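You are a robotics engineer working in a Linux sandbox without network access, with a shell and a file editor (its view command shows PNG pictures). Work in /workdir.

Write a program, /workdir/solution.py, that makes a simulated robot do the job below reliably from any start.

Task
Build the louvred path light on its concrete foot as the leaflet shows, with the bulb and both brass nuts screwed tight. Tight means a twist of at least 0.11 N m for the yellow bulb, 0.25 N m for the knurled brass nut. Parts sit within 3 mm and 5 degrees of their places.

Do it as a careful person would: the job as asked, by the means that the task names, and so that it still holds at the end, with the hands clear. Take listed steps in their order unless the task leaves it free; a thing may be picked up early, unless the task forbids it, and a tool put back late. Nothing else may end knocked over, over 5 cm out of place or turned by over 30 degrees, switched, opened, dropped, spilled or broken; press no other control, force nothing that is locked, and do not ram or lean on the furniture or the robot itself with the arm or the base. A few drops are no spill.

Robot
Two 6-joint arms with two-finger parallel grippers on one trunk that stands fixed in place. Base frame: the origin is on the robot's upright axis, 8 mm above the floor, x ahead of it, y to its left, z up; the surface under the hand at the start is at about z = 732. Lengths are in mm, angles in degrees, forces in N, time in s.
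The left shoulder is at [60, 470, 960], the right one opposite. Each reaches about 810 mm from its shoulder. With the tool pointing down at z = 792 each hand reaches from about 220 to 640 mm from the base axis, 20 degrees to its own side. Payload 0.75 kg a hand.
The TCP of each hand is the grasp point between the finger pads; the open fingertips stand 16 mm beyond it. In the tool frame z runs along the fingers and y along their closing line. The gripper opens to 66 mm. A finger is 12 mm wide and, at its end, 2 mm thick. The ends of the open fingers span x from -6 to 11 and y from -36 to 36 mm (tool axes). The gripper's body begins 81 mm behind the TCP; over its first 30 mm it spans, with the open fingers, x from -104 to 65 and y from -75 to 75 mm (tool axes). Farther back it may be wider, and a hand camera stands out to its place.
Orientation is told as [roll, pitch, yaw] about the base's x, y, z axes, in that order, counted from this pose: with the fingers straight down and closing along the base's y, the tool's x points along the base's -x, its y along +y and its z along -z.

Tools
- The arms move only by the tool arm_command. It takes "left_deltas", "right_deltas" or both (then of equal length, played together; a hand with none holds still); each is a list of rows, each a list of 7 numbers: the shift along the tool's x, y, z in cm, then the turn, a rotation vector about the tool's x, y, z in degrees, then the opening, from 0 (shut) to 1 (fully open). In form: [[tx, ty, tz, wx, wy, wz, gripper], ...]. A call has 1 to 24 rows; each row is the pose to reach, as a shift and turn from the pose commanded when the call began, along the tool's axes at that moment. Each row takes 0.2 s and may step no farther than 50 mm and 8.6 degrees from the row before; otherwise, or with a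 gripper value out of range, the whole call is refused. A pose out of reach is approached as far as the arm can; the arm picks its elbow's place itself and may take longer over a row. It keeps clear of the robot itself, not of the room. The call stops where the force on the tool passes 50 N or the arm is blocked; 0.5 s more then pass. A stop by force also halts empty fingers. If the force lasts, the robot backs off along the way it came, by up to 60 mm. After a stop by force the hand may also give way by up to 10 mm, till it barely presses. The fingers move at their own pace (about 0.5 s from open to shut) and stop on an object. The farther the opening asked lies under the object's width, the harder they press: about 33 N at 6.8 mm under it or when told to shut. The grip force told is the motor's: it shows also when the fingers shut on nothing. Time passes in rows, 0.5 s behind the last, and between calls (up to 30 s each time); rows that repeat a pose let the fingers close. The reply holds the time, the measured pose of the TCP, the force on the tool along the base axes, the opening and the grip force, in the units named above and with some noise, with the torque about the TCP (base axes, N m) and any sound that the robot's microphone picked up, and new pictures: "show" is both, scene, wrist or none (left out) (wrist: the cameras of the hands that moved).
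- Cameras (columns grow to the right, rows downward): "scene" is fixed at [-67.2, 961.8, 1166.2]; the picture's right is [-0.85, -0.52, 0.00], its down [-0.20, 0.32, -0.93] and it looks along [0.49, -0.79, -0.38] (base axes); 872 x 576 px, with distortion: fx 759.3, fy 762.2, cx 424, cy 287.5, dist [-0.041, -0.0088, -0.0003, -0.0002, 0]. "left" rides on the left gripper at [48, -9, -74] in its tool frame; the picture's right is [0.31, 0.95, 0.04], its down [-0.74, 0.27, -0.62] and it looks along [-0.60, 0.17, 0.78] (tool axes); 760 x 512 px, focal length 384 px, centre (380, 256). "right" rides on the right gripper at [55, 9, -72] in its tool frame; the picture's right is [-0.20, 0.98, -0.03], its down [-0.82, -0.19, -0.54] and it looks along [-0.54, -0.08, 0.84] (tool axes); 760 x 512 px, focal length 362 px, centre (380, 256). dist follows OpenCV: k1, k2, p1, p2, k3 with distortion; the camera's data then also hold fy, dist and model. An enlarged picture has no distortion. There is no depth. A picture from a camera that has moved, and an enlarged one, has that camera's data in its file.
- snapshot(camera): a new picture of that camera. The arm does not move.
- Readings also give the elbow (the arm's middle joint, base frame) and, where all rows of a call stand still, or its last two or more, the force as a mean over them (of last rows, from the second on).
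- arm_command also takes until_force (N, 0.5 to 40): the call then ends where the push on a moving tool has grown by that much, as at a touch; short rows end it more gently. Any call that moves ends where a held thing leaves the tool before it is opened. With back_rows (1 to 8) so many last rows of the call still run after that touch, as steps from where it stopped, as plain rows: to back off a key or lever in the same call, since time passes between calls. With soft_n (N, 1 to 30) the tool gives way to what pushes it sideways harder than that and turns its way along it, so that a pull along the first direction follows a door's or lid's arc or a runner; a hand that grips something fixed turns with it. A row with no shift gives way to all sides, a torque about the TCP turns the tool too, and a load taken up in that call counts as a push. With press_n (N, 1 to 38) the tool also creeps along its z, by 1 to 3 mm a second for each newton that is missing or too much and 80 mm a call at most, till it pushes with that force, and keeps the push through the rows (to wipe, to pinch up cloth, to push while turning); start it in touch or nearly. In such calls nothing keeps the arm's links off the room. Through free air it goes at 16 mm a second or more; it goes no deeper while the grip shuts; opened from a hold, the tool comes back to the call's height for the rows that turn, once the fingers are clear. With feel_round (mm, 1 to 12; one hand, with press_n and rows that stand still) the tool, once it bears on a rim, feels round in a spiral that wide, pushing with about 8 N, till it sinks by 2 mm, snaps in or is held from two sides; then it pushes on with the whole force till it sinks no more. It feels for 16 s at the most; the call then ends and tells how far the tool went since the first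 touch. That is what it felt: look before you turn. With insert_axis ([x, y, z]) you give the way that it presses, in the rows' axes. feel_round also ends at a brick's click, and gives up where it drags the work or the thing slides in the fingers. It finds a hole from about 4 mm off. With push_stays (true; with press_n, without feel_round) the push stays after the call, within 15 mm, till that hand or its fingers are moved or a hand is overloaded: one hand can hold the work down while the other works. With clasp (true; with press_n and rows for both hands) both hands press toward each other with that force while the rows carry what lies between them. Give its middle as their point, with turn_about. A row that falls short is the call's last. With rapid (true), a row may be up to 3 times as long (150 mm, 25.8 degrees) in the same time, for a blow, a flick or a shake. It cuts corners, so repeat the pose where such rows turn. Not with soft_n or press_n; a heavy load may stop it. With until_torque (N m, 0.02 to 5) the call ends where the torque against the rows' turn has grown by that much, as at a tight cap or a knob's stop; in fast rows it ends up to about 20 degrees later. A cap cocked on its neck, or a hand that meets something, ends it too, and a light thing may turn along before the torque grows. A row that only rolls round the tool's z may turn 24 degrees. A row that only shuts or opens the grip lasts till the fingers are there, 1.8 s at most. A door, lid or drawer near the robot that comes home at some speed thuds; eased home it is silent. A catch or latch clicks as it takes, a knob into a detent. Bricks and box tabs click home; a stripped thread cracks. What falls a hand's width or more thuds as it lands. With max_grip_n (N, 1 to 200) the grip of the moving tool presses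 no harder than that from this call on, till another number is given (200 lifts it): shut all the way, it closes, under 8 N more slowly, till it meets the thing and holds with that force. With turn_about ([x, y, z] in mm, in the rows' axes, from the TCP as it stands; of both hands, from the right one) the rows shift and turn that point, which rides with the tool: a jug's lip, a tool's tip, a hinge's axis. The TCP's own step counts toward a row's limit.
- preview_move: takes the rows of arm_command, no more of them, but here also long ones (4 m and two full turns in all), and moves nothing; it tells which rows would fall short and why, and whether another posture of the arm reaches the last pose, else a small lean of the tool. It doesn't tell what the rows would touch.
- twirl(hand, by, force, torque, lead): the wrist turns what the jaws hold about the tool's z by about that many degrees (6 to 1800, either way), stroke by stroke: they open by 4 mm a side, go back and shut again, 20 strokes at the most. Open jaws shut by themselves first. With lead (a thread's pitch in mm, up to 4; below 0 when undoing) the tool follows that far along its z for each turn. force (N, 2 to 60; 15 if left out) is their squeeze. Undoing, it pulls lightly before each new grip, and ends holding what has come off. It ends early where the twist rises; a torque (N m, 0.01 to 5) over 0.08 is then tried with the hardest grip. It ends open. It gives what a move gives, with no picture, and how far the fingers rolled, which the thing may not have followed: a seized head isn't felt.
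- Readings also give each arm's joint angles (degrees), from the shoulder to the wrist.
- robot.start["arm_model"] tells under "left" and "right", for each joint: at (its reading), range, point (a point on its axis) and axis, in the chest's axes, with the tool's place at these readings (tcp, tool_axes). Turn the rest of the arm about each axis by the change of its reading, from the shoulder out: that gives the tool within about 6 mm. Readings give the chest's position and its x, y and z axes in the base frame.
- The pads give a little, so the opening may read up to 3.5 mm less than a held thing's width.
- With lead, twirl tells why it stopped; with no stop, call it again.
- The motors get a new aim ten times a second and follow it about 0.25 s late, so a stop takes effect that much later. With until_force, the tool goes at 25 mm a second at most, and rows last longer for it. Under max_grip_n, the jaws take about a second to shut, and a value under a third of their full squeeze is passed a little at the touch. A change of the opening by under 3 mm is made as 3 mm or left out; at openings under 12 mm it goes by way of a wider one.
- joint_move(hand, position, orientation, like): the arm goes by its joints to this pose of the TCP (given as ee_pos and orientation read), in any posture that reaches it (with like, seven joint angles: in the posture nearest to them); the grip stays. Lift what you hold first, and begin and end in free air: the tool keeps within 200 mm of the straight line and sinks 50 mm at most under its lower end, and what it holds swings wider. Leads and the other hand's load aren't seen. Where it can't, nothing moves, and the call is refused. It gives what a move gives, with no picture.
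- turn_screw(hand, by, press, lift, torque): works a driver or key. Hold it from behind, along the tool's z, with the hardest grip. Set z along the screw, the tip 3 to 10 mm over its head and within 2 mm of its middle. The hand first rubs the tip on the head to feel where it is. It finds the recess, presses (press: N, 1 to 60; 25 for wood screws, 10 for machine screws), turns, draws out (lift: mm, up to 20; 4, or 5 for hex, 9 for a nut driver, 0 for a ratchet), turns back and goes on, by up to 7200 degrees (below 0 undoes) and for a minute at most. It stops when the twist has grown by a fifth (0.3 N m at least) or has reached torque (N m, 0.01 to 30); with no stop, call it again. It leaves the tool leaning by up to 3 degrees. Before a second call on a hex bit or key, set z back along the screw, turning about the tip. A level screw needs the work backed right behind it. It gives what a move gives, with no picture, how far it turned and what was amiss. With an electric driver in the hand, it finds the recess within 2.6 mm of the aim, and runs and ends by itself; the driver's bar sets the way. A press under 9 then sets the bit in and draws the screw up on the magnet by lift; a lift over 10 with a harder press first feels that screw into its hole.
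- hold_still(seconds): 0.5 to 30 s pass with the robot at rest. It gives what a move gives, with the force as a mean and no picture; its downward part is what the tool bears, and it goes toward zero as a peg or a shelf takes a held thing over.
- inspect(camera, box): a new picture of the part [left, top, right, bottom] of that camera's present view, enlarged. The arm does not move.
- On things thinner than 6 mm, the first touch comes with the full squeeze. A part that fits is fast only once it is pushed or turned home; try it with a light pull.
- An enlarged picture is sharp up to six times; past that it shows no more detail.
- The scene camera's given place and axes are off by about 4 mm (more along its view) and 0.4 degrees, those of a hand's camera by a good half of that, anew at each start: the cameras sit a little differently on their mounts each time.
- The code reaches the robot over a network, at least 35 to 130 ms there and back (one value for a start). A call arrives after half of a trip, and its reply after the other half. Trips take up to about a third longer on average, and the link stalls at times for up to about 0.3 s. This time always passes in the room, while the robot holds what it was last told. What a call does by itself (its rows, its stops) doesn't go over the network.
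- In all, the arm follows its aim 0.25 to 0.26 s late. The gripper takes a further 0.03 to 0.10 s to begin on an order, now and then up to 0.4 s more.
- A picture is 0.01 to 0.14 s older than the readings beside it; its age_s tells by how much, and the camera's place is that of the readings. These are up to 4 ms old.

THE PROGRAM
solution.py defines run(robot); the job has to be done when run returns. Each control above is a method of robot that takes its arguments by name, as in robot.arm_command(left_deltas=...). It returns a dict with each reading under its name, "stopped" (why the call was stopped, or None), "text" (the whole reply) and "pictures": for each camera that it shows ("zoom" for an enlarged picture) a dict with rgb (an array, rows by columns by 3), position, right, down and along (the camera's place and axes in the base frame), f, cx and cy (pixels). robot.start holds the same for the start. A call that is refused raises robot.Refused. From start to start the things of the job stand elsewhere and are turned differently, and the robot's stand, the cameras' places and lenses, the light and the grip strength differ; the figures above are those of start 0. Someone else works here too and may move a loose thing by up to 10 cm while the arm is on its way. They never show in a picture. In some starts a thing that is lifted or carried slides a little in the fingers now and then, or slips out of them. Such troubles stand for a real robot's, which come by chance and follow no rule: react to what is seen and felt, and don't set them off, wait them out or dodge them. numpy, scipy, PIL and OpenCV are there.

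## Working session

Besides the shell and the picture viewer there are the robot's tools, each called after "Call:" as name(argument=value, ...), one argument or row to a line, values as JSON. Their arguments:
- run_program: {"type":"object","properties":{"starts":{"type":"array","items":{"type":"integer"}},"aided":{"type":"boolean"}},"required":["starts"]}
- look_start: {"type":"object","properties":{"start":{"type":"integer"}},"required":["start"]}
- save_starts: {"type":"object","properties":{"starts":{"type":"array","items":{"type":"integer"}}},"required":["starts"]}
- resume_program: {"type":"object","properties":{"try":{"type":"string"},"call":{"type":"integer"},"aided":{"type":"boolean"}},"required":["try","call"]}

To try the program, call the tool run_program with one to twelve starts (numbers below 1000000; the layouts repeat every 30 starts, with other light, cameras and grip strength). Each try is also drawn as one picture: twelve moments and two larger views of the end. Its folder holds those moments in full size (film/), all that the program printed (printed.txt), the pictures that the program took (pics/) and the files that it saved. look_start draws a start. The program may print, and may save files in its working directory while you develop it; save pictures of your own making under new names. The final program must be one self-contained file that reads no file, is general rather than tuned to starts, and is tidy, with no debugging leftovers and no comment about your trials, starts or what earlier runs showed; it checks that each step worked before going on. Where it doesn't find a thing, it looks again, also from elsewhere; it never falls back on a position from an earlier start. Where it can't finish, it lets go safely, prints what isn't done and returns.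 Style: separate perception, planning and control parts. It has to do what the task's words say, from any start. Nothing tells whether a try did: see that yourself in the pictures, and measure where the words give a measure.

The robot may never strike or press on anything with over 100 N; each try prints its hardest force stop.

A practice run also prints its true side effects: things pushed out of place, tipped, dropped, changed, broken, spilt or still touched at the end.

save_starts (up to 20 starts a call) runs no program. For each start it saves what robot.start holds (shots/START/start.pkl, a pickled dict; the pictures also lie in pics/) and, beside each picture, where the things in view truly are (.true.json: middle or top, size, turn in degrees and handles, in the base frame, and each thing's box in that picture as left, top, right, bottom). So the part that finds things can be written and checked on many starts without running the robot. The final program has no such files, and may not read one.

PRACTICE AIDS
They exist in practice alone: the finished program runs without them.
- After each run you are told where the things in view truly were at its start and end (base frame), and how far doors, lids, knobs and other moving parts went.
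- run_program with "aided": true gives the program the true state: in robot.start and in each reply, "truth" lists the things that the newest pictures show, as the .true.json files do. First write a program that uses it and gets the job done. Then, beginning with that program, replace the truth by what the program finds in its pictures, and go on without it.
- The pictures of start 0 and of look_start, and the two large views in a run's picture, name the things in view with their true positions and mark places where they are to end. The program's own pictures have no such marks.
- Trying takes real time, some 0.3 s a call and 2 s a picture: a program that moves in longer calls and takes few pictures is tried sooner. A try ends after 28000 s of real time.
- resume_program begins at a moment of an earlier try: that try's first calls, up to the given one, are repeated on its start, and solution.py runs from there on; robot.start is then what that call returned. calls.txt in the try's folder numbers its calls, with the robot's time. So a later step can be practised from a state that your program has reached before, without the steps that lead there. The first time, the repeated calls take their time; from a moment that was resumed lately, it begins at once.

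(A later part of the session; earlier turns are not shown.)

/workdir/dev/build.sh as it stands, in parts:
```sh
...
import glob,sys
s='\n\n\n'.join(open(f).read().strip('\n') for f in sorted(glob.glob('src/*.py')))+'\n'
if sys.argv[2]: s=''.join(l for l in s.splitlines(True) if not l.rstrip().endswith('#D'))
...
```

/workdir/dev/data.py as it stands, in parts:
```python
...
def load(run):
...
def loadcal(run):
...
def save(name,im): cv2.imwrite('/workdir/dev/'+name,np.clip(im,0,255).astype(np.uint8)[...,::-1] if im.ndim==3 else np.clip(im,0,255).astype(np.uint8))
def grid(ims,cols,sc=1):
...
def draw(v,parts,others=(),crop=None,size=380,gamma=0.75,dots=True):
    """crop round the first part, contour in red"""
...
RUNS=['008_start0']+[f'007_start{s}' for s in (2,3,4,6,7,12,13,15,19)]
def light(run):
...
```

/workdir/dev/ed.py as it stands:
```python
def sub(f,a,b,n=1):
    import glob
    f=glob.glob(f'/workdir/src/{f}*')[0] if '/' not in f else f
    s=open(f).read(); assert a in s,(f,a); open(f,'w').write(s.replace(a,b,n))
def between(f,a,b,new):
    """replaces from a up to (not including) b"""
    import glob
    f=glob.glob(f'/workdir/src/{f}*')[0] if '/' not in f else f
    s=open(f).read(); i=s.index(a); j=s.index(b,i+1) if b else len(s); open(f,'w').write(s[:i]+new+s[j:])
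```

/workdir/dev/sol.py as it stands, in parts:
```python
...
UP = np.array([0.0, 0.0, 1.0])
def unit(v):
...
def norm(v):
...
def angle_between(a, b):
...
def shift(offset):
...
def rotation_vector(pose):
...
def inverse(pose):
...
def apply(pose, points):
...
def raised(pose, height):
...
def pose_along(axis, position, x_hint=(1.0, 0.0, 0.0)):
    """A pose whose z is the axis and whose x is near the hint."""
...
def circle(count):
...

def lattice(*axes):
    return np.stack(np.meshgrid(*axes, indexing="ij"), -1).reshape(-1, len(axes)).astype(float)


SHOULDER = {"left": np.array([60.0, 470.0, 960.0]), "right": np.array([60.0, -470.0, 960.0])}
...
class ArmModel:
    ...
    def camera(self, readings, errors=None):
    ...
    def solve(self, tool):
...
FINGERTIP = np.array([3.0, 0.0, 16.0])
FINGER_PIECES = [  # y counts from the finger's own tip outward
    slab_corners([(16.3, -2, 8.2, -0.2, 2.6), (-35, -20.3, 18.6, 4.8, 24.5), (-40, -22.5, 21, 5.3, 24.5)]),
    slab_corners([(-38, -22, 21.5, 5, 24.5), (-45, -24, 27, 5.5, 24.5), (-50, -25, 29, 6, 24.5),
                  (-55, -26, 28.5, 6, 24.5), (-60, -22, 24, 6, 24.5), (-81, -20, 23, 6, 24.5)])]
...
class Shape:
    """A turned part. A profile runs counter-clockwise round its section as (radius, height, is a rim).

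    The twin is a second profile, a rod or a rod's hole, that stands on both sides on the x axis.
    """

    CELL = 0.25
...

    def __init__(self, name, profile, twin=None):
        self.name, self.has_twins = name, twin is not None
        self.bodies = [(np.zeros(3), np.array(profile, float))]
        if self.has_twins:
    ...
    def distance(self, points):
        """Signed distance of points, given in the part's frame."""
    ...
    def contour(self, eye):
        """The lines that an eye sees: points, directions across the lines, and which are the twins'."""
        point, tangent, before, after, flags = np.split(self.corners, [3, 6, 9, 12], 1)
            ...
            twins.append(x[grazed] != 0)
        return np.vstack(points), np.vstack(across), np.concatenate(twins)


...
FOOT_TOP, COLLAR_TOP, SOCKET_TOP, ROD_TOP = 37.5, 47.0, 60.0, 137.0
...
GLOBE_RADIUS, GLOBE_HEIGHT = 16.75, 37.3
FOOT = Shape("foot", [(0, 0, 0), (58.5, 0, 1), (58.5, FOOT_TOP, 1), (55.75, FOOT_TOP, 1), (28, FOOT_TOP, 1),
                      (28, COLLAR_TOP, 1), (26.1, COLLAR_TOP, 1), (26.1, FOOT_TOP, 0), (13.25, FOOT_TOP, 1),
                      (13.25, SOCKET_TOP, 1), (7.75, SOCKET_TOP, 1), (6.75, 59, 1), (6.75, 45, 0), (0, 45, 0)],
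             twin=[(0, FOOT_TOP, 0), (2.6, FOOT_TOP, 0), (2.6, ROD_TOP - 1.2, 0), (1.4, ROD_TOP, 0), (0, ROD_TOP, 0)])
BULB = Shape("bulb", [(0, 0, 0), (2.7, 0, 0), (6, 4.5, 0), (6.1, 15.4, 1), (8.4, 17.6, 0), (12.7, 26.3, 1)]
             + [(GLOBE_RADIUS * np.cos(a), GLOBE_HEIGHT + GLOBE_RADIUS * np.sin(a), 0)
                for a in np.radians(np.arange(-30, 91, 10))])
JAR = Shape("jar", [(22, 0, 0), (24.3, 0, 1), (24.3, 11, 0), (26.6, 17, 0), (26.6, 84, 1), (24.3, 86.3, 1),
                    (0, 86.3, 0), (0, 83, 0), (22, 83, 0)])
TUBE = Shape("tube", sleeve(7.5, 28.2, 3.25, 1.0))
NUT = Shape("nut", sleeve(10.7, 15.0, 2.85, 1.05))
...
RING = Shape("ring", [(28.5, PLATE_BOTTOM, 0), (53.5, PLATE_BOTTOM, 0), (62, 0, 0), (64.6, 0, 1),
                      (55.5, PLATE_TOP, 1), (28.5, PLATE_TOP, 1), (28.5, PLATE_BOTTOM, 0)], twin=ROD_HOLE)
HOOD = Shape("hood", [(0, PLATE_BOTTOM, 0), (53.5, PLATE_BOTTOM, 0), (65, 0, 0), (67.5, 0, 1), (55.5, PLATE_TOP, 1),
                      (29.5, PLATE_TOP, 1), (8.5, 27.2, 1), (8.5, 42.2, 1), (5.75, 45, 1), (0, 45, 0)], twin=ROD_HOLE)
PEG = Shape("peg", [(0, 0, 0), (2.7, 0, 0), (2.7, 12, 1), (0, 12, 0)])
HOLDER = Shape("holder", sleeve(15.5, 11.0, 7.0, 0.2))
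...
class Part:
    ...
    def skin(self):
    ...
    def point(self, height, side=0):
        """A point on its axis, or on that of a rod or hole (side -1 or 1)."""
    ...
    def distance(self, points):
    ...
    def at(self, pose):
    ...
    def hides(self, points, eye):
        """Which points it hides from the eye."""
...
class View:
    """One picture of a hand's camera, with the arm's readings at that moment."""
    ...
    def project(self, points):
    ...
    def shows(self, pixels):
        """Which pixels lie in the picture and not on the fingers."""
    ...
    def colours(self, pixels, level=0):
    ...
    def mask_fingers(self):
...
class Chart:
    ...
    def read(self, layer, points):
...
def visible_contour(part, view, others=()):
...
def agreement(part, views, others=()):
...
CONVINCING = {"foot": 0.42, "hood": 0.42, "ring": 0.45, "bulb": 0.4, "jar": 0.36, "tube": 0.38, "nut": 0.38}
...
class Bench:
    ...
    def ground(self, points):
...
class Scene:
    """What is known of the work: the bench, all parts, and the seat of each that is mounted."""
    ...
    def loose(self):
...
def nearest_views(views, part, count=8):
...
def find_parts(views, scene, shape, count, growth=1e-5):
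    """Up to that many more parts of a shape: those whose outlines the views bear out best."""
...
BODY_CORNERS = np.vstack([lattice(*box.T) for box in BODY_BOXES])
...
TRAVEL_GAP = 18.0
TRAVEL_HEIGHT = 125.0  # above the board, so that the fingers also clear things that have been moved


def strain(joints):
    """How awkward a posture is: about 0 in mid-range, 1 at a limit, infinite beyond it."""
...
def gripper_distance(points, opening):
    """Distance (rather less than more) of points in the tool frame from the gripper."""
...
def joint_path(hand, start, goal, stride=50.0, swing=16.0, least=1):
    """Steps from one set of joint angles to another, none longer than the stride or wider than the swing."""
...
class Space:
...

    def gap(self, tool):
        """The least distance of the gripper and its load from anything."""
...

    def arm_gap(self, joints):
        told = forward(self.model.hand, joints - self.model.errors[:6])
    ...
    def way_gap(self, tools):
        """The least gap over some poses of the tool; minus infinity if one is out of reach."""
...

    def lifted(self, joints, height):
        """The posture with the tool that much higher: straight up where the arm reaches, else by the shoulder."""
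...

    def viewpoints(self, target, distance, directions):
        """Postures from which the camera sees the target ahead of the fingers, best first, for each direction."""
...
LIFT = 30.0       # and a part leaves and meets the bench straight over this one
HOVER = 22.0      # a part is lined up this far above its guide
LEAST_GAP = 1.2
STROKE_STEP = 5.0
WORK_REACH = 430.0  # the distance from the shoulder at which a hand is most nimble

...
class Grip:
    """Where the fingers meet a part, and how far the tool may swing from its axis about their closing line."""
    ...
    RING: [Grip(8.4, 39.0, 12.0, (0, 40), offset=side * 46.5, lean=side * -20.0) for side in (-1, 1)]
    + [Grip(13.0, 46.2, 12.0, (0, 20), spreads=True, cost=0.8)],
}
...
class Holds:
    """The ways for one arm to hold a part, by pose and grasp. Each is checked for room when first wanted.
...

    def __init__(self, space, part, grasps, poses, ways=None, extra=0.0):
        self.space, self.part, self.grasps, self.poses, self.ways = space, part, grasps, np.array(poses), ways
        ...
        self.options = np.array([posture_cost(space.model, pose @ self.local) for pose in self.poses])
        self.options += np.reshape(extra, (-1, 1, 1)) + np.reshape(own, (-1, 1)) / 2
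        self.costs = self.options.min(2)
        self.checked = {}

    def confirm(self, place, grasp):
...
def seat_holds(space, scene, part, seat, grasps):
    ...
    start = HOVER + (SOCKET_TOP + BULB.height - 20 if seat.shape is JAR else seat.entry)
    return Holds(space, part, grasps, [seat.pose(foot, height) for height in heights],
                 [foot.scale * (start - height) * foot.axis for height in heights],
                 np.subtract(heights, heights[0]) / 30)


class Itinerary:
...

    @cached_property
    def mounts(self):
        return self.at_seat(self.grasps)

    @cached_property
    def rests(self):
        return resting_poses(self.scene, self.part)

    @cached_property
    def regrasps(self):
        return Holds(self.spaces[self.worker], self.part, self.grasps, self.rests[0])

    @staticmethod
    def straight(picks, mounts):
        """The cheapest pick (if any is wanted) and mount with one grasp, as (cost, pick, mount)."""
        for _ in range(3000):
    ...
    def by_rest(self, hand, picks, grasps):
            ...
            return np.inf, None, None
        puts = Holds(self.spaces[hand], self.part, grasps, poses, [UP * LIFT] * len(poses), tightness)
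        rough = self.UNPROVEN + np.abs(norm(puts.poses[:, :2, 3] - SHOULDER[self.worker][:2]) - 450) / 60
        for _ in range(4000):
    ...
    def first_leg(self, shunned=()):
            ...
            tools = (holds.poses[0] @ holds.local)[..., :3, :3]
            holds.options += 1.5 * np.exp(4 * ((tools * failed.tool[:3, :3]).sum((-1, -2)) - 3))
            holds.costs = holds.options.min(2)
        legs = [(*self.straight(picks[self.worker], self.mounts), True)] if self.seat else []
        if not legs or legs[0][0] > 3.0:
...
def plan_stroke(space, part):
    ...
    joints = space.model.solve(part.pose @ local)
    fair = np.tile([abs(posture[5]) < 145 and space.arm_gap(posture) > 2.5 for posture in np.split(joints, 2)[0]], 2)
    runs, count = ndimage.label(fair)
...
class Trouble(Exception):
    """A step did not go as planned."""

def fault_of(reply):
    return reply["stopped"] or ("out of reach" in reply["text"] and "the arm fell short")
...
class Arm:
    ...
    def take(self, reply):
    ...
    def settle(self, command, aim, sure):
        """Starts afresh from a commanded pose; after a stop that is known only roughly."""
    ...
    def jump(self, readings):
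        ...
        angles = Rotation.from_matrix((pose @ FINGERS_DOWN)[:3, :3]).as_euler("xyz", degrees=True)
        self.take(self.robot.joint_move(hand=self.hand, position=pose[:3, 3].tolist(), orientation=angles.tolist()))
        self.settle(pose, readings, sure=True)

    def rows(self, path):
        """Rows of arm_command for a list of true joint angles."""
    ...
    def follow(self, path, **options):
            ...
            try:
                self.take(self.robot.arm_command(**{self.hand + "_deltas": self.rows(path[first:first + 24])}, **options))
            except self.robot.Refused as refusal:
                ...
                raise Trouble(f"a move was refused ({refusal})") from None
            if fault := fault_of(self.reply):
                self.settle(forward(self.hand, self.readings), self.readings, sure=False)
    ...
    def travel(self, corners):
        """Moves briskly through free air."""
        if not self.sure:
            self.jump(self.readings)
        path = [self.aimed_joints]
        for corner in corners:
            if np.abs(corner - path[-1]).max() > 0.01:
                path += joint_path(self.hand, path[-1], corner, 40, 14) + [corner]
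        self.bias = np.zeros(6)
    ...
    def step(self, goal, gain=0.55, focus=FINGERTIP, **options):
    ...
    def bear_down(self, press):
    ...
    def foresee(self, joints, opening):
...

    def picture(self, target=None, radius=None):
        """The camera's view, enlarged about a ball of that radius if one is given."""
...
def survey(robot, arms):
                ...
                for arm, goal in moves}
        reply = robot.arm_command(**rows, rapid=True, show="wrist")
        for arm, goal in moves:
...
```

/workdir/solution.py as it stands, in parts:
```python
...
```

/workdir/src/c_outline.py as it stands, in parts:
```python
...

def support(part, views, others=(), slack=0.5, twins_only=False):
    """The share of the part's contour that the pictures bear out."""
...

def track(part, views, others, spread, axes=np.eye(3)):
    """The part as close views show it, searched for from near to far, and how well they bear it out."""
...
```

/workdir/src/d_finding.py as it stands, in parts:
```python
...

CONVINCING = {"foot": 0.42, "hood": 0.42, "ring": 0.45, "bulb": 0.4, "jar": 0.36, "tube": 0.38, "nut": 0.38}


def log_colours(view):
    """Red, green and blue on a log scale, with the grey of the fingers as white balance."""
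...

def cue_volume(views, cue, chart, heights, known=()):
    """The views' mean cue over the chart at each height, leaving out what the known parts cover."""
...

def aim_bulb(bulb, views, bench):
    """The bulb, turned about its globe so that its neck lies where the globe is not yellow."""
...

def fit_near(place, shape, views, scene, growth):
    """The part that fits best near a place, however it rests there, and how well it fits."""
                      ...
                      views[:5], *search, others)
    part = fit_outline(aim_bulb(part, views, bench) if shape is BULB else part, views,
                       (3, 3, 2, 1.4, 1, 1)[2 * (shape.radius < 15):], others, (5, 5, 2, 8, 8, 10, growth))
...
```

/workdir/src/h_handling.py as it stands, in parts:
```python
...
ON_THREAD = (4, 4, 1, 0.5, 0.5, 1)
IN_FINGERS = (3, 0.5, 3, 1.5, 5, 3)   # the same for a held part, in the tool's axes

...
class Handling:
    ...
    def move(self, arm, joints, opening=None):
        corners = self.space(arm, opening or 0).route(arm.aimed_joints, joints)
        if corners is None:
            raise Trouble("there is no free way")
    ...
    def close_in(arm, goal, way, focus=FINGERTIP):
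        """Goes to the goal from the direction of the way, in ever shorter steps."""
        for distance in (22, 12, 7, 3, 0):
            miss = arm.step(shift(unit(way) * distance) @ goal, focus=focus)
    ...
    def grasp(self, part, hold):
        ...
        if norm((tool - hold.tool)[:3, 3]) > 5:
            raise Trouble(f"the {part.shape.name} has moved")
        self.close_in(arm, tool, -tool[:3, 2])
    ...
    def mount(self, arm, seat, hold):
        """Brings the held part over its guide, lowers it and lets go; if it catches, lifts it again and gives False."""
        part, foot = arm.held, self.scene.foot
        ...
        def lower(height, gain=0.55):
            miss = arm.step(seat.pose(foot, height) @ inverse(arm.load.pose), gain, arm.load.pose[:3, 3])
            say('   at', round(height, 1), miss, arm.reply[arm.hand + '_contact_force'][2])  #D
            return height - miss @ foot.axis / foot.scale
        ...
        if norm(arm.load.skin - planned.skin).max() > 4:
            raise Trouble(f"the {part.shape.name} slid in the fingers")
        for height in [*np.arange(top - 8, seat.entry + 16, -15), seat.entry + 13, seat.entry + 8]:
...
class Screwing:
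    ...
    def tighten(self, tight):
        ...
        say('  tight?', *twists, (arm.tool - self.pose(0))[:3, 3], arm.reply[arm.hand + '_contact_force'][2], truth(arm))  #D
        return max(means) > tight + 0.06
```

View /workdir/dev/m.png

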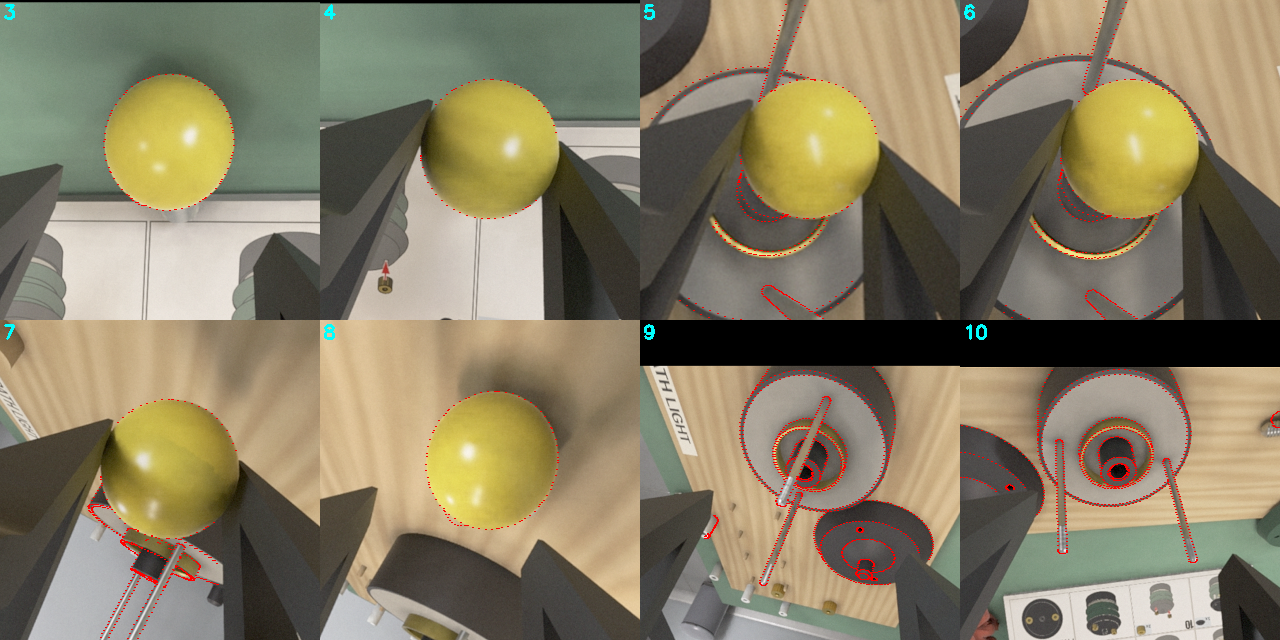

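```bash
cd /workdir && dev/lr 039_5 540 570 xx | head -24; dev/lr 039_5 682 775 xx | grep -v still; dev/lr 039_5 820 860 xx | grep -v still | head -24
```

```text
540 seat hood (0.4 -0.6 -0.4) 0.25 0.67 #67
540 MARK nut t 634.00
540 take nut (480.7 -134.9 758.8) 3.12 right False
543 look nut (0.2 0.0 0.1) 0.37 0.64 #68
548 closed in (1.1 -0.3 0.5)
549 grasped w 20.4 32.9
552 load nut (3.4 0.0 -0.6) (0.3 -0.5 -0.2) 0.68 #69
554 load nut (0.2 0.0 -0.3) (0.1 0.0 -0.1) 0.68 #70
559 closed in (1.1 0.3 1.2)
565 look nut (1.0 1.6 0.1) 0.15 0.66 #71
565 take nut (396.0 9.4 758.6) 0.60 left True
568 look nut (0.2 0.0 0.1) 0.13 0.55 #72
682 tight 0.29 0.43 (-0.7 1.2 -1.9) 13.30 
687 station (0.0 0.0 0.0) []
692 foot (1.0 0.3 -0.9) (-0.4 -0.5 0.8) 0.44 0.30 0.46 #77 #78
693 seat nut (0.1 -0.4 0.4) 0.63 0.73 #79
693 MARK nut t 869.60
693 take nut (637.7 -85.3 758.8) 5.04 right False
696 look nut (-0.2 -0.2 0.0) 0.17 0.67 #80
701 closed in (1.0 -0.2 -3.7)
702 grasped w 20.4 33.1
705 load nut (0.7 0.0 -2.9) (0.0 3.2 0.1) 0.62 #81
707 load nut (0.9 -0.1 -1.0) (0.0 3.8 -0.0) 0.65 #82
712 closed in (-0.1 -0.4 -0.1)
718 look nut (1.8 5.1 0.3) 0.33 0.70 #83
718 take nut (396.8 12.9 762.1) 1.53 left True
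721 look nut (0.2 -0.2 0.4) 0.81 0.75 #84
726 closed in (-0.1 0.1 0.1)
727 grasped w 21.3 33.1
730 load nut (0.1 -0.0 -0.8) (-0.0 -0.7 -0.2) 0.72 #85
732 load nut (0.1 -0.1 0.1) (-0.2 1.2 -0.7) 0.75 #86
732 lamp 0.36 (1.0 1.0 0.0) 0.41 350
733 at 150.00 (-0.5 -0.9 0.9) 3.60
734 at 145.00 (-0.5 -0.7 0.6) 3.20
735 load nut (0.1 -0.1 -0.2) (-0.0 0.4 -0.2) 0.74 #87
736 at 141.00 (0.1 -0.2 -0.3) 2.50
737 at 138.00 (0.0 0.5 -1.2) 6.30
738 at 133.50 (-0.3 0.5 -5.7) 11.00
738 reached 139.01 134.50
740 TROUBLE the nut did not go onto its seat
743 load nut (-0.1 -0.1 0.2) (0.0 -0.0 0.0) 0.68 #88
748 closed in (-1.4 0.5 1.6)
754 look nut (-0.1 -0.9 0.2) 0.23 0.65 #89
754 station (0.0 0.0 0.0) []
758 foot (-1.5 0.6 -0.1) (-0.1 0.0 0.3) 0.45 0.31 0.53 #90 #91
758 take nut (392.2 407.4 758.7) 0.42 left True
760 look nut (0.2 -0.0 0.1) 0.53 0.72 #92
765 closed in (-0.4 -0.6 -0.4)
766 grasped w 20.4 32.9
769 load nut (-0.4 0.1 -1.9) (-0.0 -0.4 -0.0) 0.73 #93
771 load nut (-0.2 -0.1 -0.6) (-0.2 -3.3 -0.4) 0.68 #94
771 lamp 0.29 (0.0 1.0 0.0) 0.39 261
772 at 150.00 (-0.0 -1.3 1.0) 4.30
773 at 145.00 (-0.1 -0.1 0.3) 3.80
774 load nut (0.3 -0.2 -0.8) (-0.0 -1.1 -0.0) 0.73 #95
775 at 141.00 (-0.0 -0.7 0.4) 3.60
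820 foot (-0.2 -0.1 -0.3) (-0.4 0.3 -0.9) 0.40 0.27 0.43 #102 #103
820 take nut (392.2 407.2 758.7) 0.44 left True
822 look nut (0.0 -0.1 0.1) 0.24 0.68 #104
827 closed in (-0.3 0.5 0.1)
828 grasped w 20.4 32.6
831 load nut (-0.1 -0.1 -1.3) (-0.1 -0.0 -0.1) 0.69 #105
833 load nut (-0.4 -0.0 -0.4) (-0.1 -1.5 -0.1) 0.69 #106
833 lamp 0.29 (1.0 0.0 0.0) 0.36 270
834 at 150.00 (0.9 -1.5 1.4) 4.60
835 at 145.00 (-0.2 -0.5 0.2) 3.60
836 load nut (-0.1 0.1 -0.1) (-0.4 -2.7 -0.6) 0.70 #107
837 at 141.00 (-0.0 -0.1 0.9) 3.50
838 at 138.00 (0.6 2.1 -0.3) 3.80
839 at 133.50 (0.3 2.8 -4.5) 11.00
839 reached 137.80 134.50
844 seat nut (-0.7 -2.8 0.3) 2.78 0.78 #108
846 seat nut (-0.1 -0.2 2.1) 0.56 0.79 #109
852 closed in (-0.2 0.4 -0.7)
856 see (-0.3 -3.1 -1.7) 0.71 138.13
```

```bash
cd /workdir && dev/sn 039_5 102 103 106 108
```

```text
(no output)
```

View /workdir/dev/m.png

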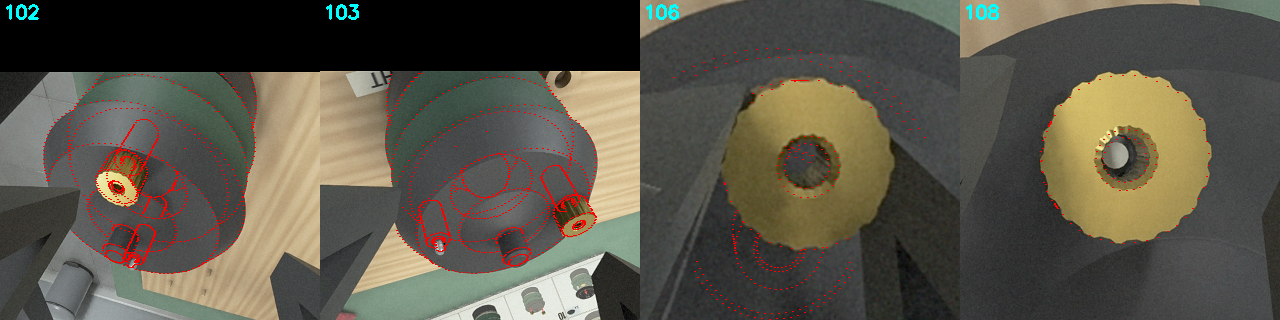

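```bash
cd /workdir && dev/lr 039_2 466 486 xx; for s in 2 3 5 7 9; do grep 'closed in' runs/039_start$s/log.txt | tr -d '()' | awk -v s=$s '{m=sqrt($4*$4+$5*$5+$6*$6); if(m>2.2) print s,$0}'; done; dev/lr 039_7 700 770 xx | grep -A3 -B3 'tight' | cut -c1-220; dev/sn 039_2 $(dev/lr 039_2 466 486 | grep -o '#[0-9]*' | tr -d '#' | tail -2)
```

```text
466 seat ring (-0.0 0.9 0.2) 0.09 0.67 #51
466 MARK tube t 519.50
466 take tube (399.0 -204.1 764.8) 2.82 right False
469 look tube (-0.6 -0.5 0.1) 0.13 0.72 #52
474 closed in (0.6 7.1 6.0)
475 grasped w 13.9 33.3
478 load tube (4.8 1.2 -1.2) (-0.3 0.0 0.2) 0.36 #53
480 load tube (4.8 0.1 -0.4) (0.3 0.8 -0.2) 0.33 #54
485 !! stopped in row 1 (right hand): the held thing left the tool
485 TROUBLE stopped in row 1 (right hand): the held thing left the tool
485 TROUBLE the tube slipped out
2 447   closed in 2.6 -0.3 1.5
2 474   closed in 0.6 7.1 6.0
2 558   closed in 1.5 1.3 1.5
2 613   closed in 1.5 -1.8 -0.4
2 627   closed in -1.1 2.1 -2.5
2 692   closed in -0.6 1.7 -1.3
3 71   closed in -1.8 0.5 -1.7
3 117   closed in 1.2 -1.2 1.6
5 254   closed in 1.4 -2.9 1.6
5 701   closed in 1.0 -0.2 -3.7
7 73   closed in 0.6 1.8 1.5
7 354   closed in -1.7 -1.0 -1.6
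7 478   closed in 0.9 1.5 -1.7
7 774   closed in 3.3 0.5 -2.0
7 785   closed in 2.7 -0.0 -1.2
7 799   closed in -2.5 -0.2 -0.9
9 298   closed in -1.8 1.1 -0.7
9 324   closed in 3.4 0.0 1.5
713 see (-0.5 -0.2 -0.8) 0.74 130.60
716 grip 1 (-0.4 -0.3 -0.7) (-0.7 -0.1 13.3) 20.70 
717 !! stopped in row 15 (left hand): the torque grew by the amount asked
730 tight? 0.13 0.15 0.14 0.18 0.18 0.21 0.19 0.22 0.23 0.20 0.24 0.25 (-1.9 0.5 -4.5) 11.50 
735 see (-0.9 0.2 -0.6) 0.76 129.98
740 grip 3 (-1.0 -0.8 2.5) (-0.9 -0.3 16.3) 21.80 
741 !! stopped in row 3 (left hand): the torque grew by the amount asked
755 tight? 0.24 0.24 0.29 0.33 0.34 0.30 0.35 0.37 0.31 0.34 0.26 0.31 0.28 (-1.8 -1.1 1.4) 11.60 
760 station (0.0 0.0 0.0) []
765 foot (1.8 -0.2 0.1) (0.0 0.1 -4.4) 0.61 0.49 0.65 #90 #91
766 seat nut (-0.4 0.4 -0.6) 0.66 0.74 #92
```

```bash
cd /workdir && cp -r src /tmp/src_039 && cat > /tmp/e1.py <<'EOF'
import sys,re,glob; sys.path.insert(0,'dev')
from ed import *
# --- telltales: rods, holes and the bulb's neck
sub('a_shapes','''    The twin is a second profile, a rod or a rod's hole, that stands on both sides on the x axis.
''','''    The twin is a second profile, a rod or a rod's hole, that stands on both sides on the x axis.
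    The twins and the neck (all below that height) are the telltales: they show how the part is turned.
''')
sub('a_shapes','''    def __init__(self, name, profile, twin=None):
        self.name, self.has_twins = name, twin is not None
''','''    def __init__(self, name, profile, twin=None, neck=0.0):
        self.name, self.has_twins, self.neck = name, twin is not None, neck
''')
sub('a_shapes','''and which are the twins'."""''','''and which are telltales."""''')
sub('a_shapes','''        return np.vstack(points), np.vstack(across), np.concatenate(twins)
''','''        points = np.vstack(points)
        return points, np.vstack(across), np.concatenate(twins) | (points[:, 2] < self.neck)
''')
sub('a_shapes','''                for a in np.radians(np.arange(-30, 91, 10))])''','''                for a in np.radians(np.arange(-30, 91, 10))], neck=27.0)''')
sub('a_shapes','''PEG = Shape(''','''ROD_END = Shape("rod", [(2.6, 0, 0), (2.6, 18.8, 0), (1.5, 20, 1), (0, 20, 0)])
PEG = Shape(''')
for f in glob.glob('src/*.py'):
    s=open(f).read(); open(f,'w').write(s.replace('twins_only','telltales_only'))
f='src/c_outline.py'; s=open(f).read(); s=re.sub(r'(?<!has_)\btwins\b','telltales',s); open(f,'w').write(s)

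# colour cues move in front of the outline fitting
d=open('src/d_finding.py').read()
i,j=d.index('def log_colours'),d.index('def cue_volume')
between('d_f','def aim_bulb','def fit_near','')
sub('d_f','aim_bulb(part, views, bench)','find_neck(part, views)')
sub('d_f','''CONVINCING = {"foot": 0.42, "hood": 0.42, "ring": 0.45, "bulb": 0.4, "jar": 0.36, "tube": 0.38, "nut": 0.38}
''','''CONVINCING = {FOOT: 0.42, HOOD: 0.42, RING: 0.45, BULB: 0.4, JAR: 0.36, TUBE: 0.38, NUT: 0.38, ROD_END: 0.3}
''')
f='src/h_handling.py'; s=open(f).read(); s=re.sub(r'CONVINCING\[(\w+)\.shape\.name\]',r'CONVINCING[\1.shape]',s); open(f,'w').write(s)
between('c_o','def track',None,'''def find_neck(bulb, views, others=()):
    """The bulb, turned about its globe so that its neck lies where the globe is not yellow."""
    globe, around = bulb.point(GLOBE_HEIGHT), sphere(1200)
    points, bare = globe + bulb.scale * GLOBE_RADIUS * around, np.zeros(len(around))
    for view in views:
        pixels = view.project(points)
        shown = (around @ unit(view.eye - globe) > 0.4) & view.shows(pixels)
        for other in others:
            shown &= ~other.hides(points, view.eye)
        bare += shown * np.where(yellowness(*np.log(view.colours(pixels) + 8).T) > 0.25, -1, 1)
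    axis = around[((around @ around.T < -0.65) @ bare + 2 * around @ bulb.axis).argmax()]
    return bulb.at(pose_along(axis, globe, bulb.pose[:3, 0]) @ shift(-UP * bulb.scale * GLOBE_HEIGHT))


def track(part, views, others, spread, axes=np.eye(3)):
    """The part as close views show it, searched for from near to far, and how well they bear it out."""
    def fitted(start, reach):
        reaches = [r for r in (8, 5, 3, 2, 1.3, 1, 0.6, 0.6) if r <= reach]
        return fit_outline(start, views, reaches, others, (*spread, 1e-5), axes)

    best = (0.0, part)
    for rank, (search, reach) in enumerate([(0, 1.3), (0, 3), (0, 8), (2.5 * spread[0], 2)]):
        trial = fitted(best_shift([part], views, search, 1.0, others) if search else part, reach)
        best = max(best, (support(trial, views, others) + 0.01 * (2 - rank), trial), key=lambda option: option[0])
        if best[0] > 0.72:
            break
    backing, seen = best
    told = support(seen, views, others, telltales_only=True)
    if part.shape is BULB or part.shape.has_twins and told < 0.3:
        turned = fitted((find_neck if part.shape is BULB else find_spin)(seen, views, others), 3)
        rival = support(turned, views, others)
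        if rival + support(turned, views, others, telltales_only=True) > backing + told + 0.15:
            return turned, rival
    return seen, backing
''')
sub('a_g','''def lattice(''','''def sphere(count):
    """Directions spread evenly all round."""
    z, a = np.linspace(1, -1, count), np.arange(count) * np.pi * (3 - np.sqrt(5))
    return np.column_stack([np.sqrt(1 - z ** 2) * np.cos(a), np.sqrt(1 - z ** 2) * np.sin(a), z])


def lattice(''')
EOF
python3 /tmp/e1.py && dev/use && cat dev/data.py dev/tfind.py
```

```text
import pickle, json, glob, time, os, sys
import sol
from sol import *
np.set_printoptions(precision=2,suppress=True,linewidth=170)
def load(run):
    st,log=pickle.load(open(f'/workdir/runs/{run}/log.pkl','rb'))
    models={}
    for h in HANDS:
        B=np.mean([inverse(forward(h,read_joints(e['r'],h)))@told_camera(e['pic']) for e in log if e['h']==h],0); B[:3,:3]=nearest_rotation(B[:3,:3])
        models[h]=ArmModel(h,B)
    views=[View(e['pic'],models[e['h']],e['r'][e['h']+'_width']) for e in log]
    T={}
    for r in [st]+[e['r'] for e in log]:
        for t in r.get('truth',[]):
            if 'size' in t: T[(t['name'],tuple(t['centre']))]=t
    return models,views,list(T.values()),st
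def loadcal(run):
    models,views,T,st=load(run)
    E,P=pickle.load(open(f'/workdir/runs/{run}/cal.pkl','rb'))
    for h in HANDS: models[h].errors=E[h]
    for v in views: v.refresh(); v.mask_fingers()
    return models,views,T,P
def save(name,im): cv2.imwrite('/workdir/dev/'+name,np.clip(im,0,255).astype(np.uint8)[...,::-1] if im.ndim==3 else np.clip(im,0,255).astype(np.uint8))
def grid(ims,cols,sc=1):
    ims=[cv2.resize(i,None,fx=sc,fy=sc,interpolation=cv2.INTER_AREA) for i in ims]
    while len(ims)%cols: ims.append(ims[0]*0)
    return np.vstack([np.hstack(ims[i:i+cols]) for i in range(0,len(ims),cols)])

def draw(v,parts,others=(),crop=None,size=380,gamma=0.75,dots=True):
    """crop round the first part, contour in red"""
    p=crop or parts[0]; c=v.project(p.centre); l=apply(inverse(v.pose),p.centre); r=1.1*v.focal*p.size*norm(l)/l[2]**2; k=size/2/r
    A=np.array([[k,0,size/2-k*c[0]],[0,k,size/2-k*c[1]]]); im=cv2.warpAffine((255*(v.rgb/255.)**gamma).astype(np.uint8),A,(size,size),flags=cv2.INTER_CUBIC)
    for q in parts if dots else ():
        for u in v.project(visible_contour(q,v,[o for o in others if o is not q])[0])*k+A[:,2]:
            u=u.round().astype(int)
            if 0<=u[0]<size and 0<=u[1]<size: im[u[1],u[0]]=(255,0,0); im[u[1],u[0]-1]=(255,0,0)
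    return im
def orbit():
    V=pickle.load(open('/workdir/runs/009_start0/views.pkl','rb')); out=[]
    for v,f in zip(V,sorted(glob.glob('/workdir/runs/009_start0/pics/*zoom.json'))):
        j=json.load(open(f)); j['rgb']=v[3].rgb; out.append((v[0],View(j,v[3].model,66)))
    return out
def loadparts(run):
    S={s.name:s for s in (FOOT,JAR,RING,HOOD,TUBE,NUT,BULB)}
    return [Part(S[n],p,s) for n,p,s in pickle.load(open(f'/workdir/runs/{run}/parts.pkl','rb'))]
RUNS=['008_start0']+[f'007_start{s}' for s in (2,3,4,6,7,12,13,15,19)]
def light(run):
    E,P=pickle.load(open(f'/workdir/runs/{run}/cal.pkl','rb')); bench,br=pickle.load(open(f'/workdir/runs/{run}/bench.pkl','rb'))
    M={h:ArmModel(h,br[h]) for h in HANDS}
    for h in HANDS: M[h].errors=E[h]
    return M,bench,loadparts(run)
from data import *
for run in sys.argv[1:] or RUNS:
    M,views,T,P=loadcal(run); _,bench,true=light(run); S=Scene(bench,[]); o=[]; t=time.time()
    for shape,n in KIT.items():
        got=find_parts(views,S,shape,n); S.parts+=got
        def ok(p):
            q=min([q for q in true if q.shape is shape],key=lambda q:norm(q.centre-p.centre)); d=norm(q.centre-p.centre); a=angle_between(q.axis,p.axis); a=min(a,180-a) if shape in (TUBE,NUT) else a
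            if shape.has_twins and p in got: a=max(a,abs(wrap(heading(p.pose[:3,0])-heading(q.pose[:3,0]),180)))
            return d<2.5 and a<9,d
        F=DBG['found']; good=[max([s for s,p in F if ok(p)[0] and norm(p.centre-q.centre)<9],default=0) for q in true if q.shape is shape]; bad=max([f for f in F if ok(f[1])[1]>9],key=lambda f:f[0])
        o.append(f"{shape.name} {100*min(good):.0f}/{100*bad[0]:.0f}"+'!'*(n-sum(ok(p)[0] for p in got))+(f" {apply(inverse(bench.board),bad[1].centre).round()} {bad[1].axis[2]:.1f}" if bad[0]>min(good)-.1 else ''))
    print(run[4:],'%.0fs'%(time.time()-t),' | '.join(o),flush=True)
```

```bash
cd /workdir/dev && cat >> data.py <<'EOF'
def surveyed(run,call,log):
    """a try's state with the views of one of its surveys"""
    job=load_state(run,call); _,L=pickle.load(open(glob.glob(f'/workdir/runs/{run}*/log{log}.pkl')[0],'rb'))
    return job,[View(e['pic'],job.models[e['h']],e['r'][e['h']+'_width']) for e in L]
EOF
cat > t2.py <<'EOF'
from data import *
for run in RUNS:
    M,views,T,P=loadcal(run); _,bench,true=light(run); S=Scene(bench,[p for p in true if p.shape.has_twins])
    b=find_parts(views,S,BULB,1)[0]; q=[p for p in true if p.shape is BULB][0]; n=nearest_views(views,b)
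    print(run,q.centre,q.axis,'err %.1f'%angle_between(b.axis,q.axis),'%.2f %.2f'%(support(b,n,S.parts,telltales_only=True),support(q,n,S.parts,telltales_only=True)))
for run in ('039_start4','039_start3'):
    job,views=surveyed(run,18,''); q=[p for p in job.scene.parts if p.shape is BULB][0]; S=Scene(job.scene.bench,[p for p in job.scene.parts if p.shape.has_twins])
    b=find_parts(views,S,BULB,1)[0]; n=nearest_views(views,b); print(run,q.axis,b.axis,'%.2f %.2f'%(support(b,n,S.parts,telltales_only=True),support(q,n,S.parts,telltales_only=True)))
    if run[-1]=='4': save('m.png',grid([draw(v,[b],size=200) for v in n],8))
EOF
python3 t2.py
```

```text
008_start0 [532.34 313.79 760.68] [ 0.08  1.   -0.  ] err 0.1 0.71 0.72
007_start2 [480.91 189.94 767.28] [-0.97 -0.23 -0.01] err 0.3 0.72 0.72
007_start3 [343.74  12.73 770.29] [ 0.1  -0.99 -0.01] err 0.1 0.65 0.66
007_start4 [622.23 388.93 749.03] [-0.95 -0.24  0.21] err 3.8 0.49 0.47
007_start6 [284.63 269.26 788.78] [-0.    0.02  1.  ] err 0.7 0.54 0.55
007_start7 [390.46 134.28 758.44] [-0.69 -0.65  0.32] err 0.3 0.64 0.64
007_start12 [298.72 181.14 766.77] [ 0.6  -0.8  -0.01] err 0.1 0.60 0.60
007_start13 [353.86  71.19 766.75] [ 1.   -0.04 -0.01] err 0.0 0.74 0.75
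007_start15 [466.13  55.97 770.11] [ 0.77 -0.64 -0.04] err 0.2 0.57 0.57
007_start19 [521.93 316.61 776.45] [-0.01 -1.   -0.02] err 0.0 0.64 0.64
039_start4 [-0.93  0.15  0.33] [-0.94 -0.27  0.22] 0.45 0.34
039_start3 [ 0.1  -0.99 -0.02] [ 0.1  -0.99 -0.02] 0.67 0.67
```

```bash
cd /workdir && cat > /tmp/e2.py <<'EOF'
import sys,re,glob; sys.path.insert(0,'dev')
from ed import *
# ---------------- paths
sub('e_p','''TRAVEL_HEIGHT = 125.0  # above the board, so that the fingers also clear things that have been moved
''','')
between('e_p','    def gap(self, tool):','    def arm_gap','''    @cached_property
    def outline(self):
        finger = np.vstack(FINGER_PIECES) + [0, self.opening / 2, 0]
        return np.vstack([finger, finger * [1, -1, 1], BODY_CORNERS] + ([self.load.skin[::3]] if self.load else []))

    def gap(self, tool):
        """The least distance of the gripper and its load from anything."""
        near = apply(inverse(tool), self.points[norm(self.points - apply(tool, [0, 0, -60])) < 210])
        outline = apply(tool, self.outline)
        gap = min(gripper_distance(near, self.opening), (outline[:, 2] - self.bench.ground(outline)).min())
        if self.load:
            return self.load.distance(near[norm(near - self.load.centre) < self.load.size + 40]).min(initial=gap)
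        return gap

''')
between('e_p','    def lifted','    def viewpoints','''    def at_height(self, joints, height):
        """The posture with the tool at that height: straight up where the arm reaches, else by the shoulder."""
        tool = self.model.tool(joints)
        moved = self.model.solve(raised(tool, height - tool[2, 3]))
        if np.isfinite(strain(moved)):
            return moved
        reach = norm((tool[:3, 3] - SHOULDER[self.model.hand])[:2])
        return joints - [0, np.degrees((height - tool[2, 3]) / reach), 0, 0, 0, 0]

    def is_free(self, corners, gap=TRAVEL_GAP):
        return all(self.arm_gap(joints) > gap for start, goal in zip(corners, corners[1:])
                   for joints in joint_path(self.model.hand, start, goal, 14, 8))

    def exit(self, joints, level):
        """Corners of a free way up till hand and load are above a level: straight, or first a little aside."""
        tool = self.model.tool(joints)
        gap = min(self.arm_gap(joints) - 1, TRAVEL_GAP / 3)
        height = tool[2, 3] + max(level - apply(tool, self.outline)[:, 2].min(), 0)
        for aside in np.vstack([np.zeros(3), 20 * circle(8), 50 * circle(8)]):
            corner = self.model.solve(shift(aside) @ tool)
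            if np.isfinite(strain(corner)) or not aside.any():
                corners = [corner, self.at_height(corner, height)]
                if self.is_free([joints, *corners], gap):
                    return corners
        return None

    def crossing(self, start, goal):
        """Corners of a free way across that climbs as late as it can and comes down as soon as it can."""
        low, high = self.model.tool(np.array([start, goal]))[:, 2, 3]
        if low > high:
            return self.crossing(goal, start)[::-1]
        for joints in np.linspace(goal, start, 14):
            corners = [self.at_height(joints, low), self.at_height(joints, high), goal]
            if np.isfinite(strain(corners[0])) and self.is_free(corners) and self.is_free([corners[0], start]):
                return [start, *corners]
        return []

    def route(self, start, goal, level):
        """Corners of a free way between two postures (up, across above the level, down); a load is kept low."""
        tools = self.model.tool(np.array([start, goal]))
        lowest = min(apply(tool, self.outline)[:, 2].min() for tool in tools)
        if norm((tools[1] - tools[0])[:2, 3]) < 50 or lowest > level:
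            gap = min(self.arm_gap(start) - 1, self.arm_gap(goal) - 1, TRAVEL_GAP)
            if self.is_free([start, goal], TRAVEL_GAP if np.abs(goal - start).max() > 12 else gap):
                return [goal]
            level = lowest + 20
        first = None
        for height in level + np.arange(0, 300, 20):
            up, down = self.exit(start, height), self.exit(goal, height)
            first = first or up
            if not (up and down and self.is_free([up[-1], down[-1]])):
                continue
            low_way = self.crossing(first[-1], down[-1]) if self.load else []
            return [*(first + low_way if low_way else up), *down[::-1], goal]
        return None

''')
# ---------------- grasps
sub('f_g','''    + [Grip(13.0, 46.2, 12.0, (0, 20), spreads=True, cost=0.8)],''','''    + [Grip(13.0, 46.2, 12.0, (0, 20), spreads=True, cost=0.8), Grip(13.0, 44.0, 11.0, (30, 50), spreads=True, cost=4.0)],''')
sub('f_g','''        self.options += np.reshape(extra, (-1, 1, 1)) + np.reshape(own, (-1, 1)) / 2
        self.costs = self.options.min(2)
        self.checked = {}
''','''        self.burden(np.reshape(own, (-1, 1)) / 2)
        self.checked = {}

    def burden(self, costs):
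        """Adds costs by pose, grasp and symmetry."""
        self.options += costs
        self.costs = self.options.min(2)
        return self
''')
sub('f_g','poses, ways=None, extra=0.0):','poses, ways=None):')
sub('f_g','''    return Holds(space, part, grasps, [seat.pose(foot, height) for height in heights],
                 [foot.scale * (start - height) * foot.axis for height in heights],
                 np.subtract(heights, heights[0]) / 30)
''','''    holds = Holds(space, part, grasps, [seat.pose(foot, height) for height in heights],
                  [foot.scale * (start - height) * foot.axis for height in heights])
    if seat.shape is BULB:  # the camera has to see its neck past the globe
        eyes = np.array([pose @ space.model.mount() for _, pose in grasps])[:, :3, 3]
        holds.burden(np.where(angle_between(eyes - UP * GLOBE_HEIGHT, UP) < NECK_IN_SIGHT, np.inf, 0)[:, None])
    return holds.burden(np.subtract(heights, heights[0])[:, None, None] / 30)
''')
sub('f_g','''LEAST_GAP = 1.2
''','''LEAST_GAP = 1.2
NECK_IN_SIGHT = 53.0
''')
sub('f_g','''[UP * LIFT] * len(poses), tightness)
''','''[UP * LIFT] * len(poses)).burden(tightness[:, None, None])
''')
sub('f_g','''            holds.options += 1.5 * np.exp(4 * ((tools * failed.tool[:3, :3]).sum((-1, -2)) - 3))
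            holds.costs = holds.options.min(2)
''','''            holds.burden(1.5 * np.exp(4 * ((tools * failed.tool[:3, :3]).sum((-1, -2)) - 3)))
''')
sub('f_g','space.arm_gap(posture) > 2.5','space.arm_gap(posture) > 3.5')
# ---------------- control
sub('g_c','''        self.take(self.robot.joint_move(hand=self.hand, position=pose[:3, 3].tolist(), orientation=angles.tolist()))
''','''        self.take(ask(self.robot, "joint_move", hand=self.hand, position=pose[:3, 3].tolist(), orientation=angles.tolist()))
''')
sub('g_c','''def fault_of''','''def ask(robot, control, **arguments):
    try:
        return getattr(robot, control)(**arguments)
    except robot.Refused as refusal:
        raise Trouble(f"a call was refused ({refusal})") from None


def fault_of''')
between('g_c','''                self.take(self.robot.arm_command(''','''            if fault := ''','''                rows = {self.hand + "_deltas": self.rows(path[first:first + 24])}
                self.take(ask(self.robot, "arm_command", **rows, **options))
            except Trouble:
                self.settle(command, aim, self.sure)
                raise
''')
sub('g_c','"""Moves briskly through free air."""','"""Moves through free air: briskly, or gently with a load."""')
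sub('g_c','''        path = [self.aimed_joints]
        for corner in corners:''','''        path, pace = [self.aimed_joints], (22, 9) if self.load else (40, 14)
        for corner in corners:''')
sub('g_c','corner, 40, 14) + [corner]','corner, *pace) + [corner]')
between('g_c','    def picture',None,'''    def picture(self, target, radius):
        """The camera's view, enlarged about a ball of that radius."""
        local = apply(inverse(self.model.camera(self.readings)), target)
        full = np.array([self.lens["cx"], self.lens["cy"]], float)
        share = np.clip(self.lens["f"] * radius * norm(local) / local[2] ** 2 / full[1], 0.2, 1)
        middle = np.clip(full + self.lens["f"] * local[:2] / local[2], share * full, (2 - share) * full)
        box = np.rint([*(middle - share * full), *(middle + share * full)]).astype(int)
        reply = ask(self.robot, "inspect", camera=self.hand, box=box.tolist())
        return View(reply["pictures"]["zoom"], self.model, self.width)
''')
sub('i_j','robot.arm_command(**rows, rapid=True, show="wrist")','ask(robot, "arm_command", **rows, rapid=True, show="wrist")')
# ---------------- handling
sub('h_h','''IN_FINGERS =''','''UPRIGHT = (3, 3, 1.5, 0.5, 0.5, 1)
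IN_FINGERS =''')
sub('h_h','''        corners = self.space(arm, opening or 0).route(arm.aimed_joints, joints)
''','''        """Travels above the top of all loose parts, as any of them may have been moved."""
        tops = [part.skin[:, 2].max() for part in self.scene.loose() if part is not arm.held]
        level = max(*tops, self.scene.bench.top + (25 if arm.held else 90), 0) + 20
        corners = self.space(arm, opening or 0).route(arm.aimed_joints, joints, level)
''')
between('h_h','''        for distance in (22, 12, 7, 3, 0):''','''        say('  closed in\'''','''        for distance, attempts in ((26, 1), (16, 3), (9, 2), (4, 1), (0, 3)):
            for _ in range(attempts):
                miss = arm.step(shift(unit(way) * distance) @ goal)
                if norm(miss) < 1.8:
                    break
''')
sub('h_h','def close_in(arm, goal, way, focus=FINGERTIP):','def close_in(arm, goal, way):')
sub('h_h','in ever shorter steps."""','in ever shorter steps; returns the miss."""')
sub('h_h','''        if norm((tool - hold.tool)[:3, 3]) > 5:
            raise Trouble(f"the {part.shape.name} has moved")
        self.close_in(arm, tool, -tool[:3, 2])
''','''        if norm((tool - hold.tool)[:3, 3]) > 5 or norm(rotation_vector(tool @ inverse(hold.tool))) > 8:
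            raise Trouble(f"the {part.shape.name} has moved")
        if norm(self.close_in(arm, tool, -tool[:3, 2])) > 4:
            self.let_go(arm, hold.opening, hold.before)
            raise Trouble(f"the fingers did not get round the {part.shape.name}")
''')
between('h_h','    def mount(self','''        for height in [*np.arange(top - 8''','''    def sight_rod(self, arm, seat, hover):
        """The foot as placed by the end of one rod, seen past the load from two sides."""
        foot, space = self.scene.foot, self.space(arm)
        end = Part(ROD_END, seat.pose(foot, ROD_TOP - ROD_END.height), foot.scale)
        tip, others, posts = end.skin[-30:], self.scene.screens(foot, [arm.held]), []
        for tool in shift(np.vstack([17 * circle(12), 28 * circle(12)]) - 8 * UP) @ hover:
            if space.way_gap([tool]) > 5:
                view = arm.foresee(arm.model.solve(tool), arm.width)
                rim = end.point(ROD_END.height - 2) + 6 * sphere(30)
                screens = [arm.load.at(tool @ arm.load.pose)]
                if view.shows(view.project(rim)).all() and not any(part.hides(rim, view.eye).any() for part in screens):
                    posts.append(tool)
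        if len(posts) < 2:
            return foot
        views = []
        for tool in min(itertools.combinations(posts, 2), key=lambda pair: abs(norm((pair[0] - pair[1])[:3, 3]) - 36)):
            arm.step(tool, gain=0)
            views.append(arm.picture(end.centre, 22))
            views[-1].leave_out(apply(views[-1].tool, arm.load.skin))
        arm.step(raised(hover, -4), gain=0)
        seen, backing = track(end, views, others, UPRIGHT)
        say('  rod', len(posts), seen.point(20) - end.point(20), backing, *[snap(v, [seen]) for v in views])  #D
        if backing < CONVINCING[ROD_END]:
            return None
        return foot.at(shift(seen.point(ROD_END.height) - end.point(ROD_END.height)) @ foot.pose)

    def sight_lamp(self, view):
        """The foot, if the view shows that it has not been moved."""
        lamp, others = self.scene.lamp()
        seen = best_shift([lamp], [view], 10, 1.0, others)
        say('  lamp', agreement(lamp, [view], others), seen.centre - lamp.centre, agreement(seen, [view], others), len(visible_contour(lamp, view, others)[0]))  #D
        stayed = norm(seen.centre - lamp.centre) < 3.5 and agreement(seen, [view], others) > 0.15
        return self.scene.foot if stayed else None

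    def mount(self, arm, seat, hold):
        """Brings the held part over its guide, lowers it and lets go; if it catches, lifts it again and gives False."""
        part = arm.held
        self.go(arm, hold.before)
        arm.load = planned = part.at(inverse(hold.tool) @ hold.pose)
        view = self.look_at_load(arm, 60)
        if norm(arm.load.skin - planned.skin).max() > 4:
            raise Trouble(f"the {part.shape.name} slid in the fingers")
        foot = self.sight_rod(arm, seat, hold.before) if seat.side else self.sight_lamp(view)
        if foot is None:
            return False
        top, end = self.scene.foot.local(np.array([hold.before @ arm.load.pose, hold.pose])[:, :3, 3])[:, 2]

        def lower(height, gain=0.55):
            miss = arm.step(seat.pose(foot, height) @ inverse(arm.load.pose), gain, arm.load.pose[:3, 3])
            say('   at', round(height, 1), miss, arm.reply[arm.hand + '_contact_force'][2])  #D
            return height - miss @ foot.axis / foot.scale

''')
between('b_c','    def mask_fingers','def find_features','''    def mask_fingers(self):
        self.clear = np.ones(self.rgb.shape[:2], bool)
        self.leave_out(*(apply(self.tool, (piece + [0, self.opening / 2, 0]) * [1, side, 1])
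                         for side, piece in itertools.product((-1, 1), FINGER_PIECES)))

    def leave_out(self, *bodies):
        """Disregards what some convex bodies cover; each is given by points."""
        mask = np.ones(self.rgb.shape[:2], np.uint8)
        for points in bodies:
            cv2.fillConvexPoly(mask, cv2.convexHull(np.clip(self.project(points), -3e4, 3e4).astype(np.int32)), 0)
        self.clear &= cv2.erode(mask, None, iterations=int(self.focal / 130)) > 0


''')
# ---------------- screwing
between('h_h','''            for count in range(2 * expected):''','''            raise Trouble(f"the {self.part.shape.name} does not come''','''            for count in range(2 * expected):
                self.regrip()
                if count > expected or self.run_down():
                    twist = self.tighten(thread.tight)
                    if twist > thread.tight + reserve:
                        return
                    if twist > thread.tight:  # the pads slip before the reserve is reached
                        reserve = max(reserve - 0.015, 0.02)
                self.ease_off()
''')
sub('h_h','expected = int(360 * thread.turns / self.sweep) + 2','expected, reserve = int(360 * thread.turns / self.sweep) + 2, 0.08')
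sub('h_h','tells whether the twist got well above what counts as tight."""','''till well past tight; returns the twist that it reached."""''')
sub('h_h','with the full grip; till','with the full grip till')
sub('h_h','''        arm.bear_down(12)
        arm.set_opening(0, max_grip_n=200)
        while self.stroke_left > 0 and''','''        arm.bear_down(4)
        arm.set_opening(0, max_grip_n=200)
        say('   full', state(arm))  #D
        arm.bear_down(12)
        while self.stroke_left > STROKE_STEP and''')
sub('h_h','''truth(arm))  #D
                return True
''','''truth(arm))  #D
                return max(twists[-1], means[-1])
''')
sub('h_h','return max(means) > tight + 0.06','return max(means)')
f='src/h_handling.py'; s=open(f).read(); s=s.replace('twist = self.tighten','reached = self.tighten').replace('if twist > thread','if reached > thread'); open(f,'w').write(s)
EOF
python3 /tmp/e2.py && dev/use 039_start5 693 && echo "sol.PATIENCE=2" >> solution.py
```

```text
(no output)
```

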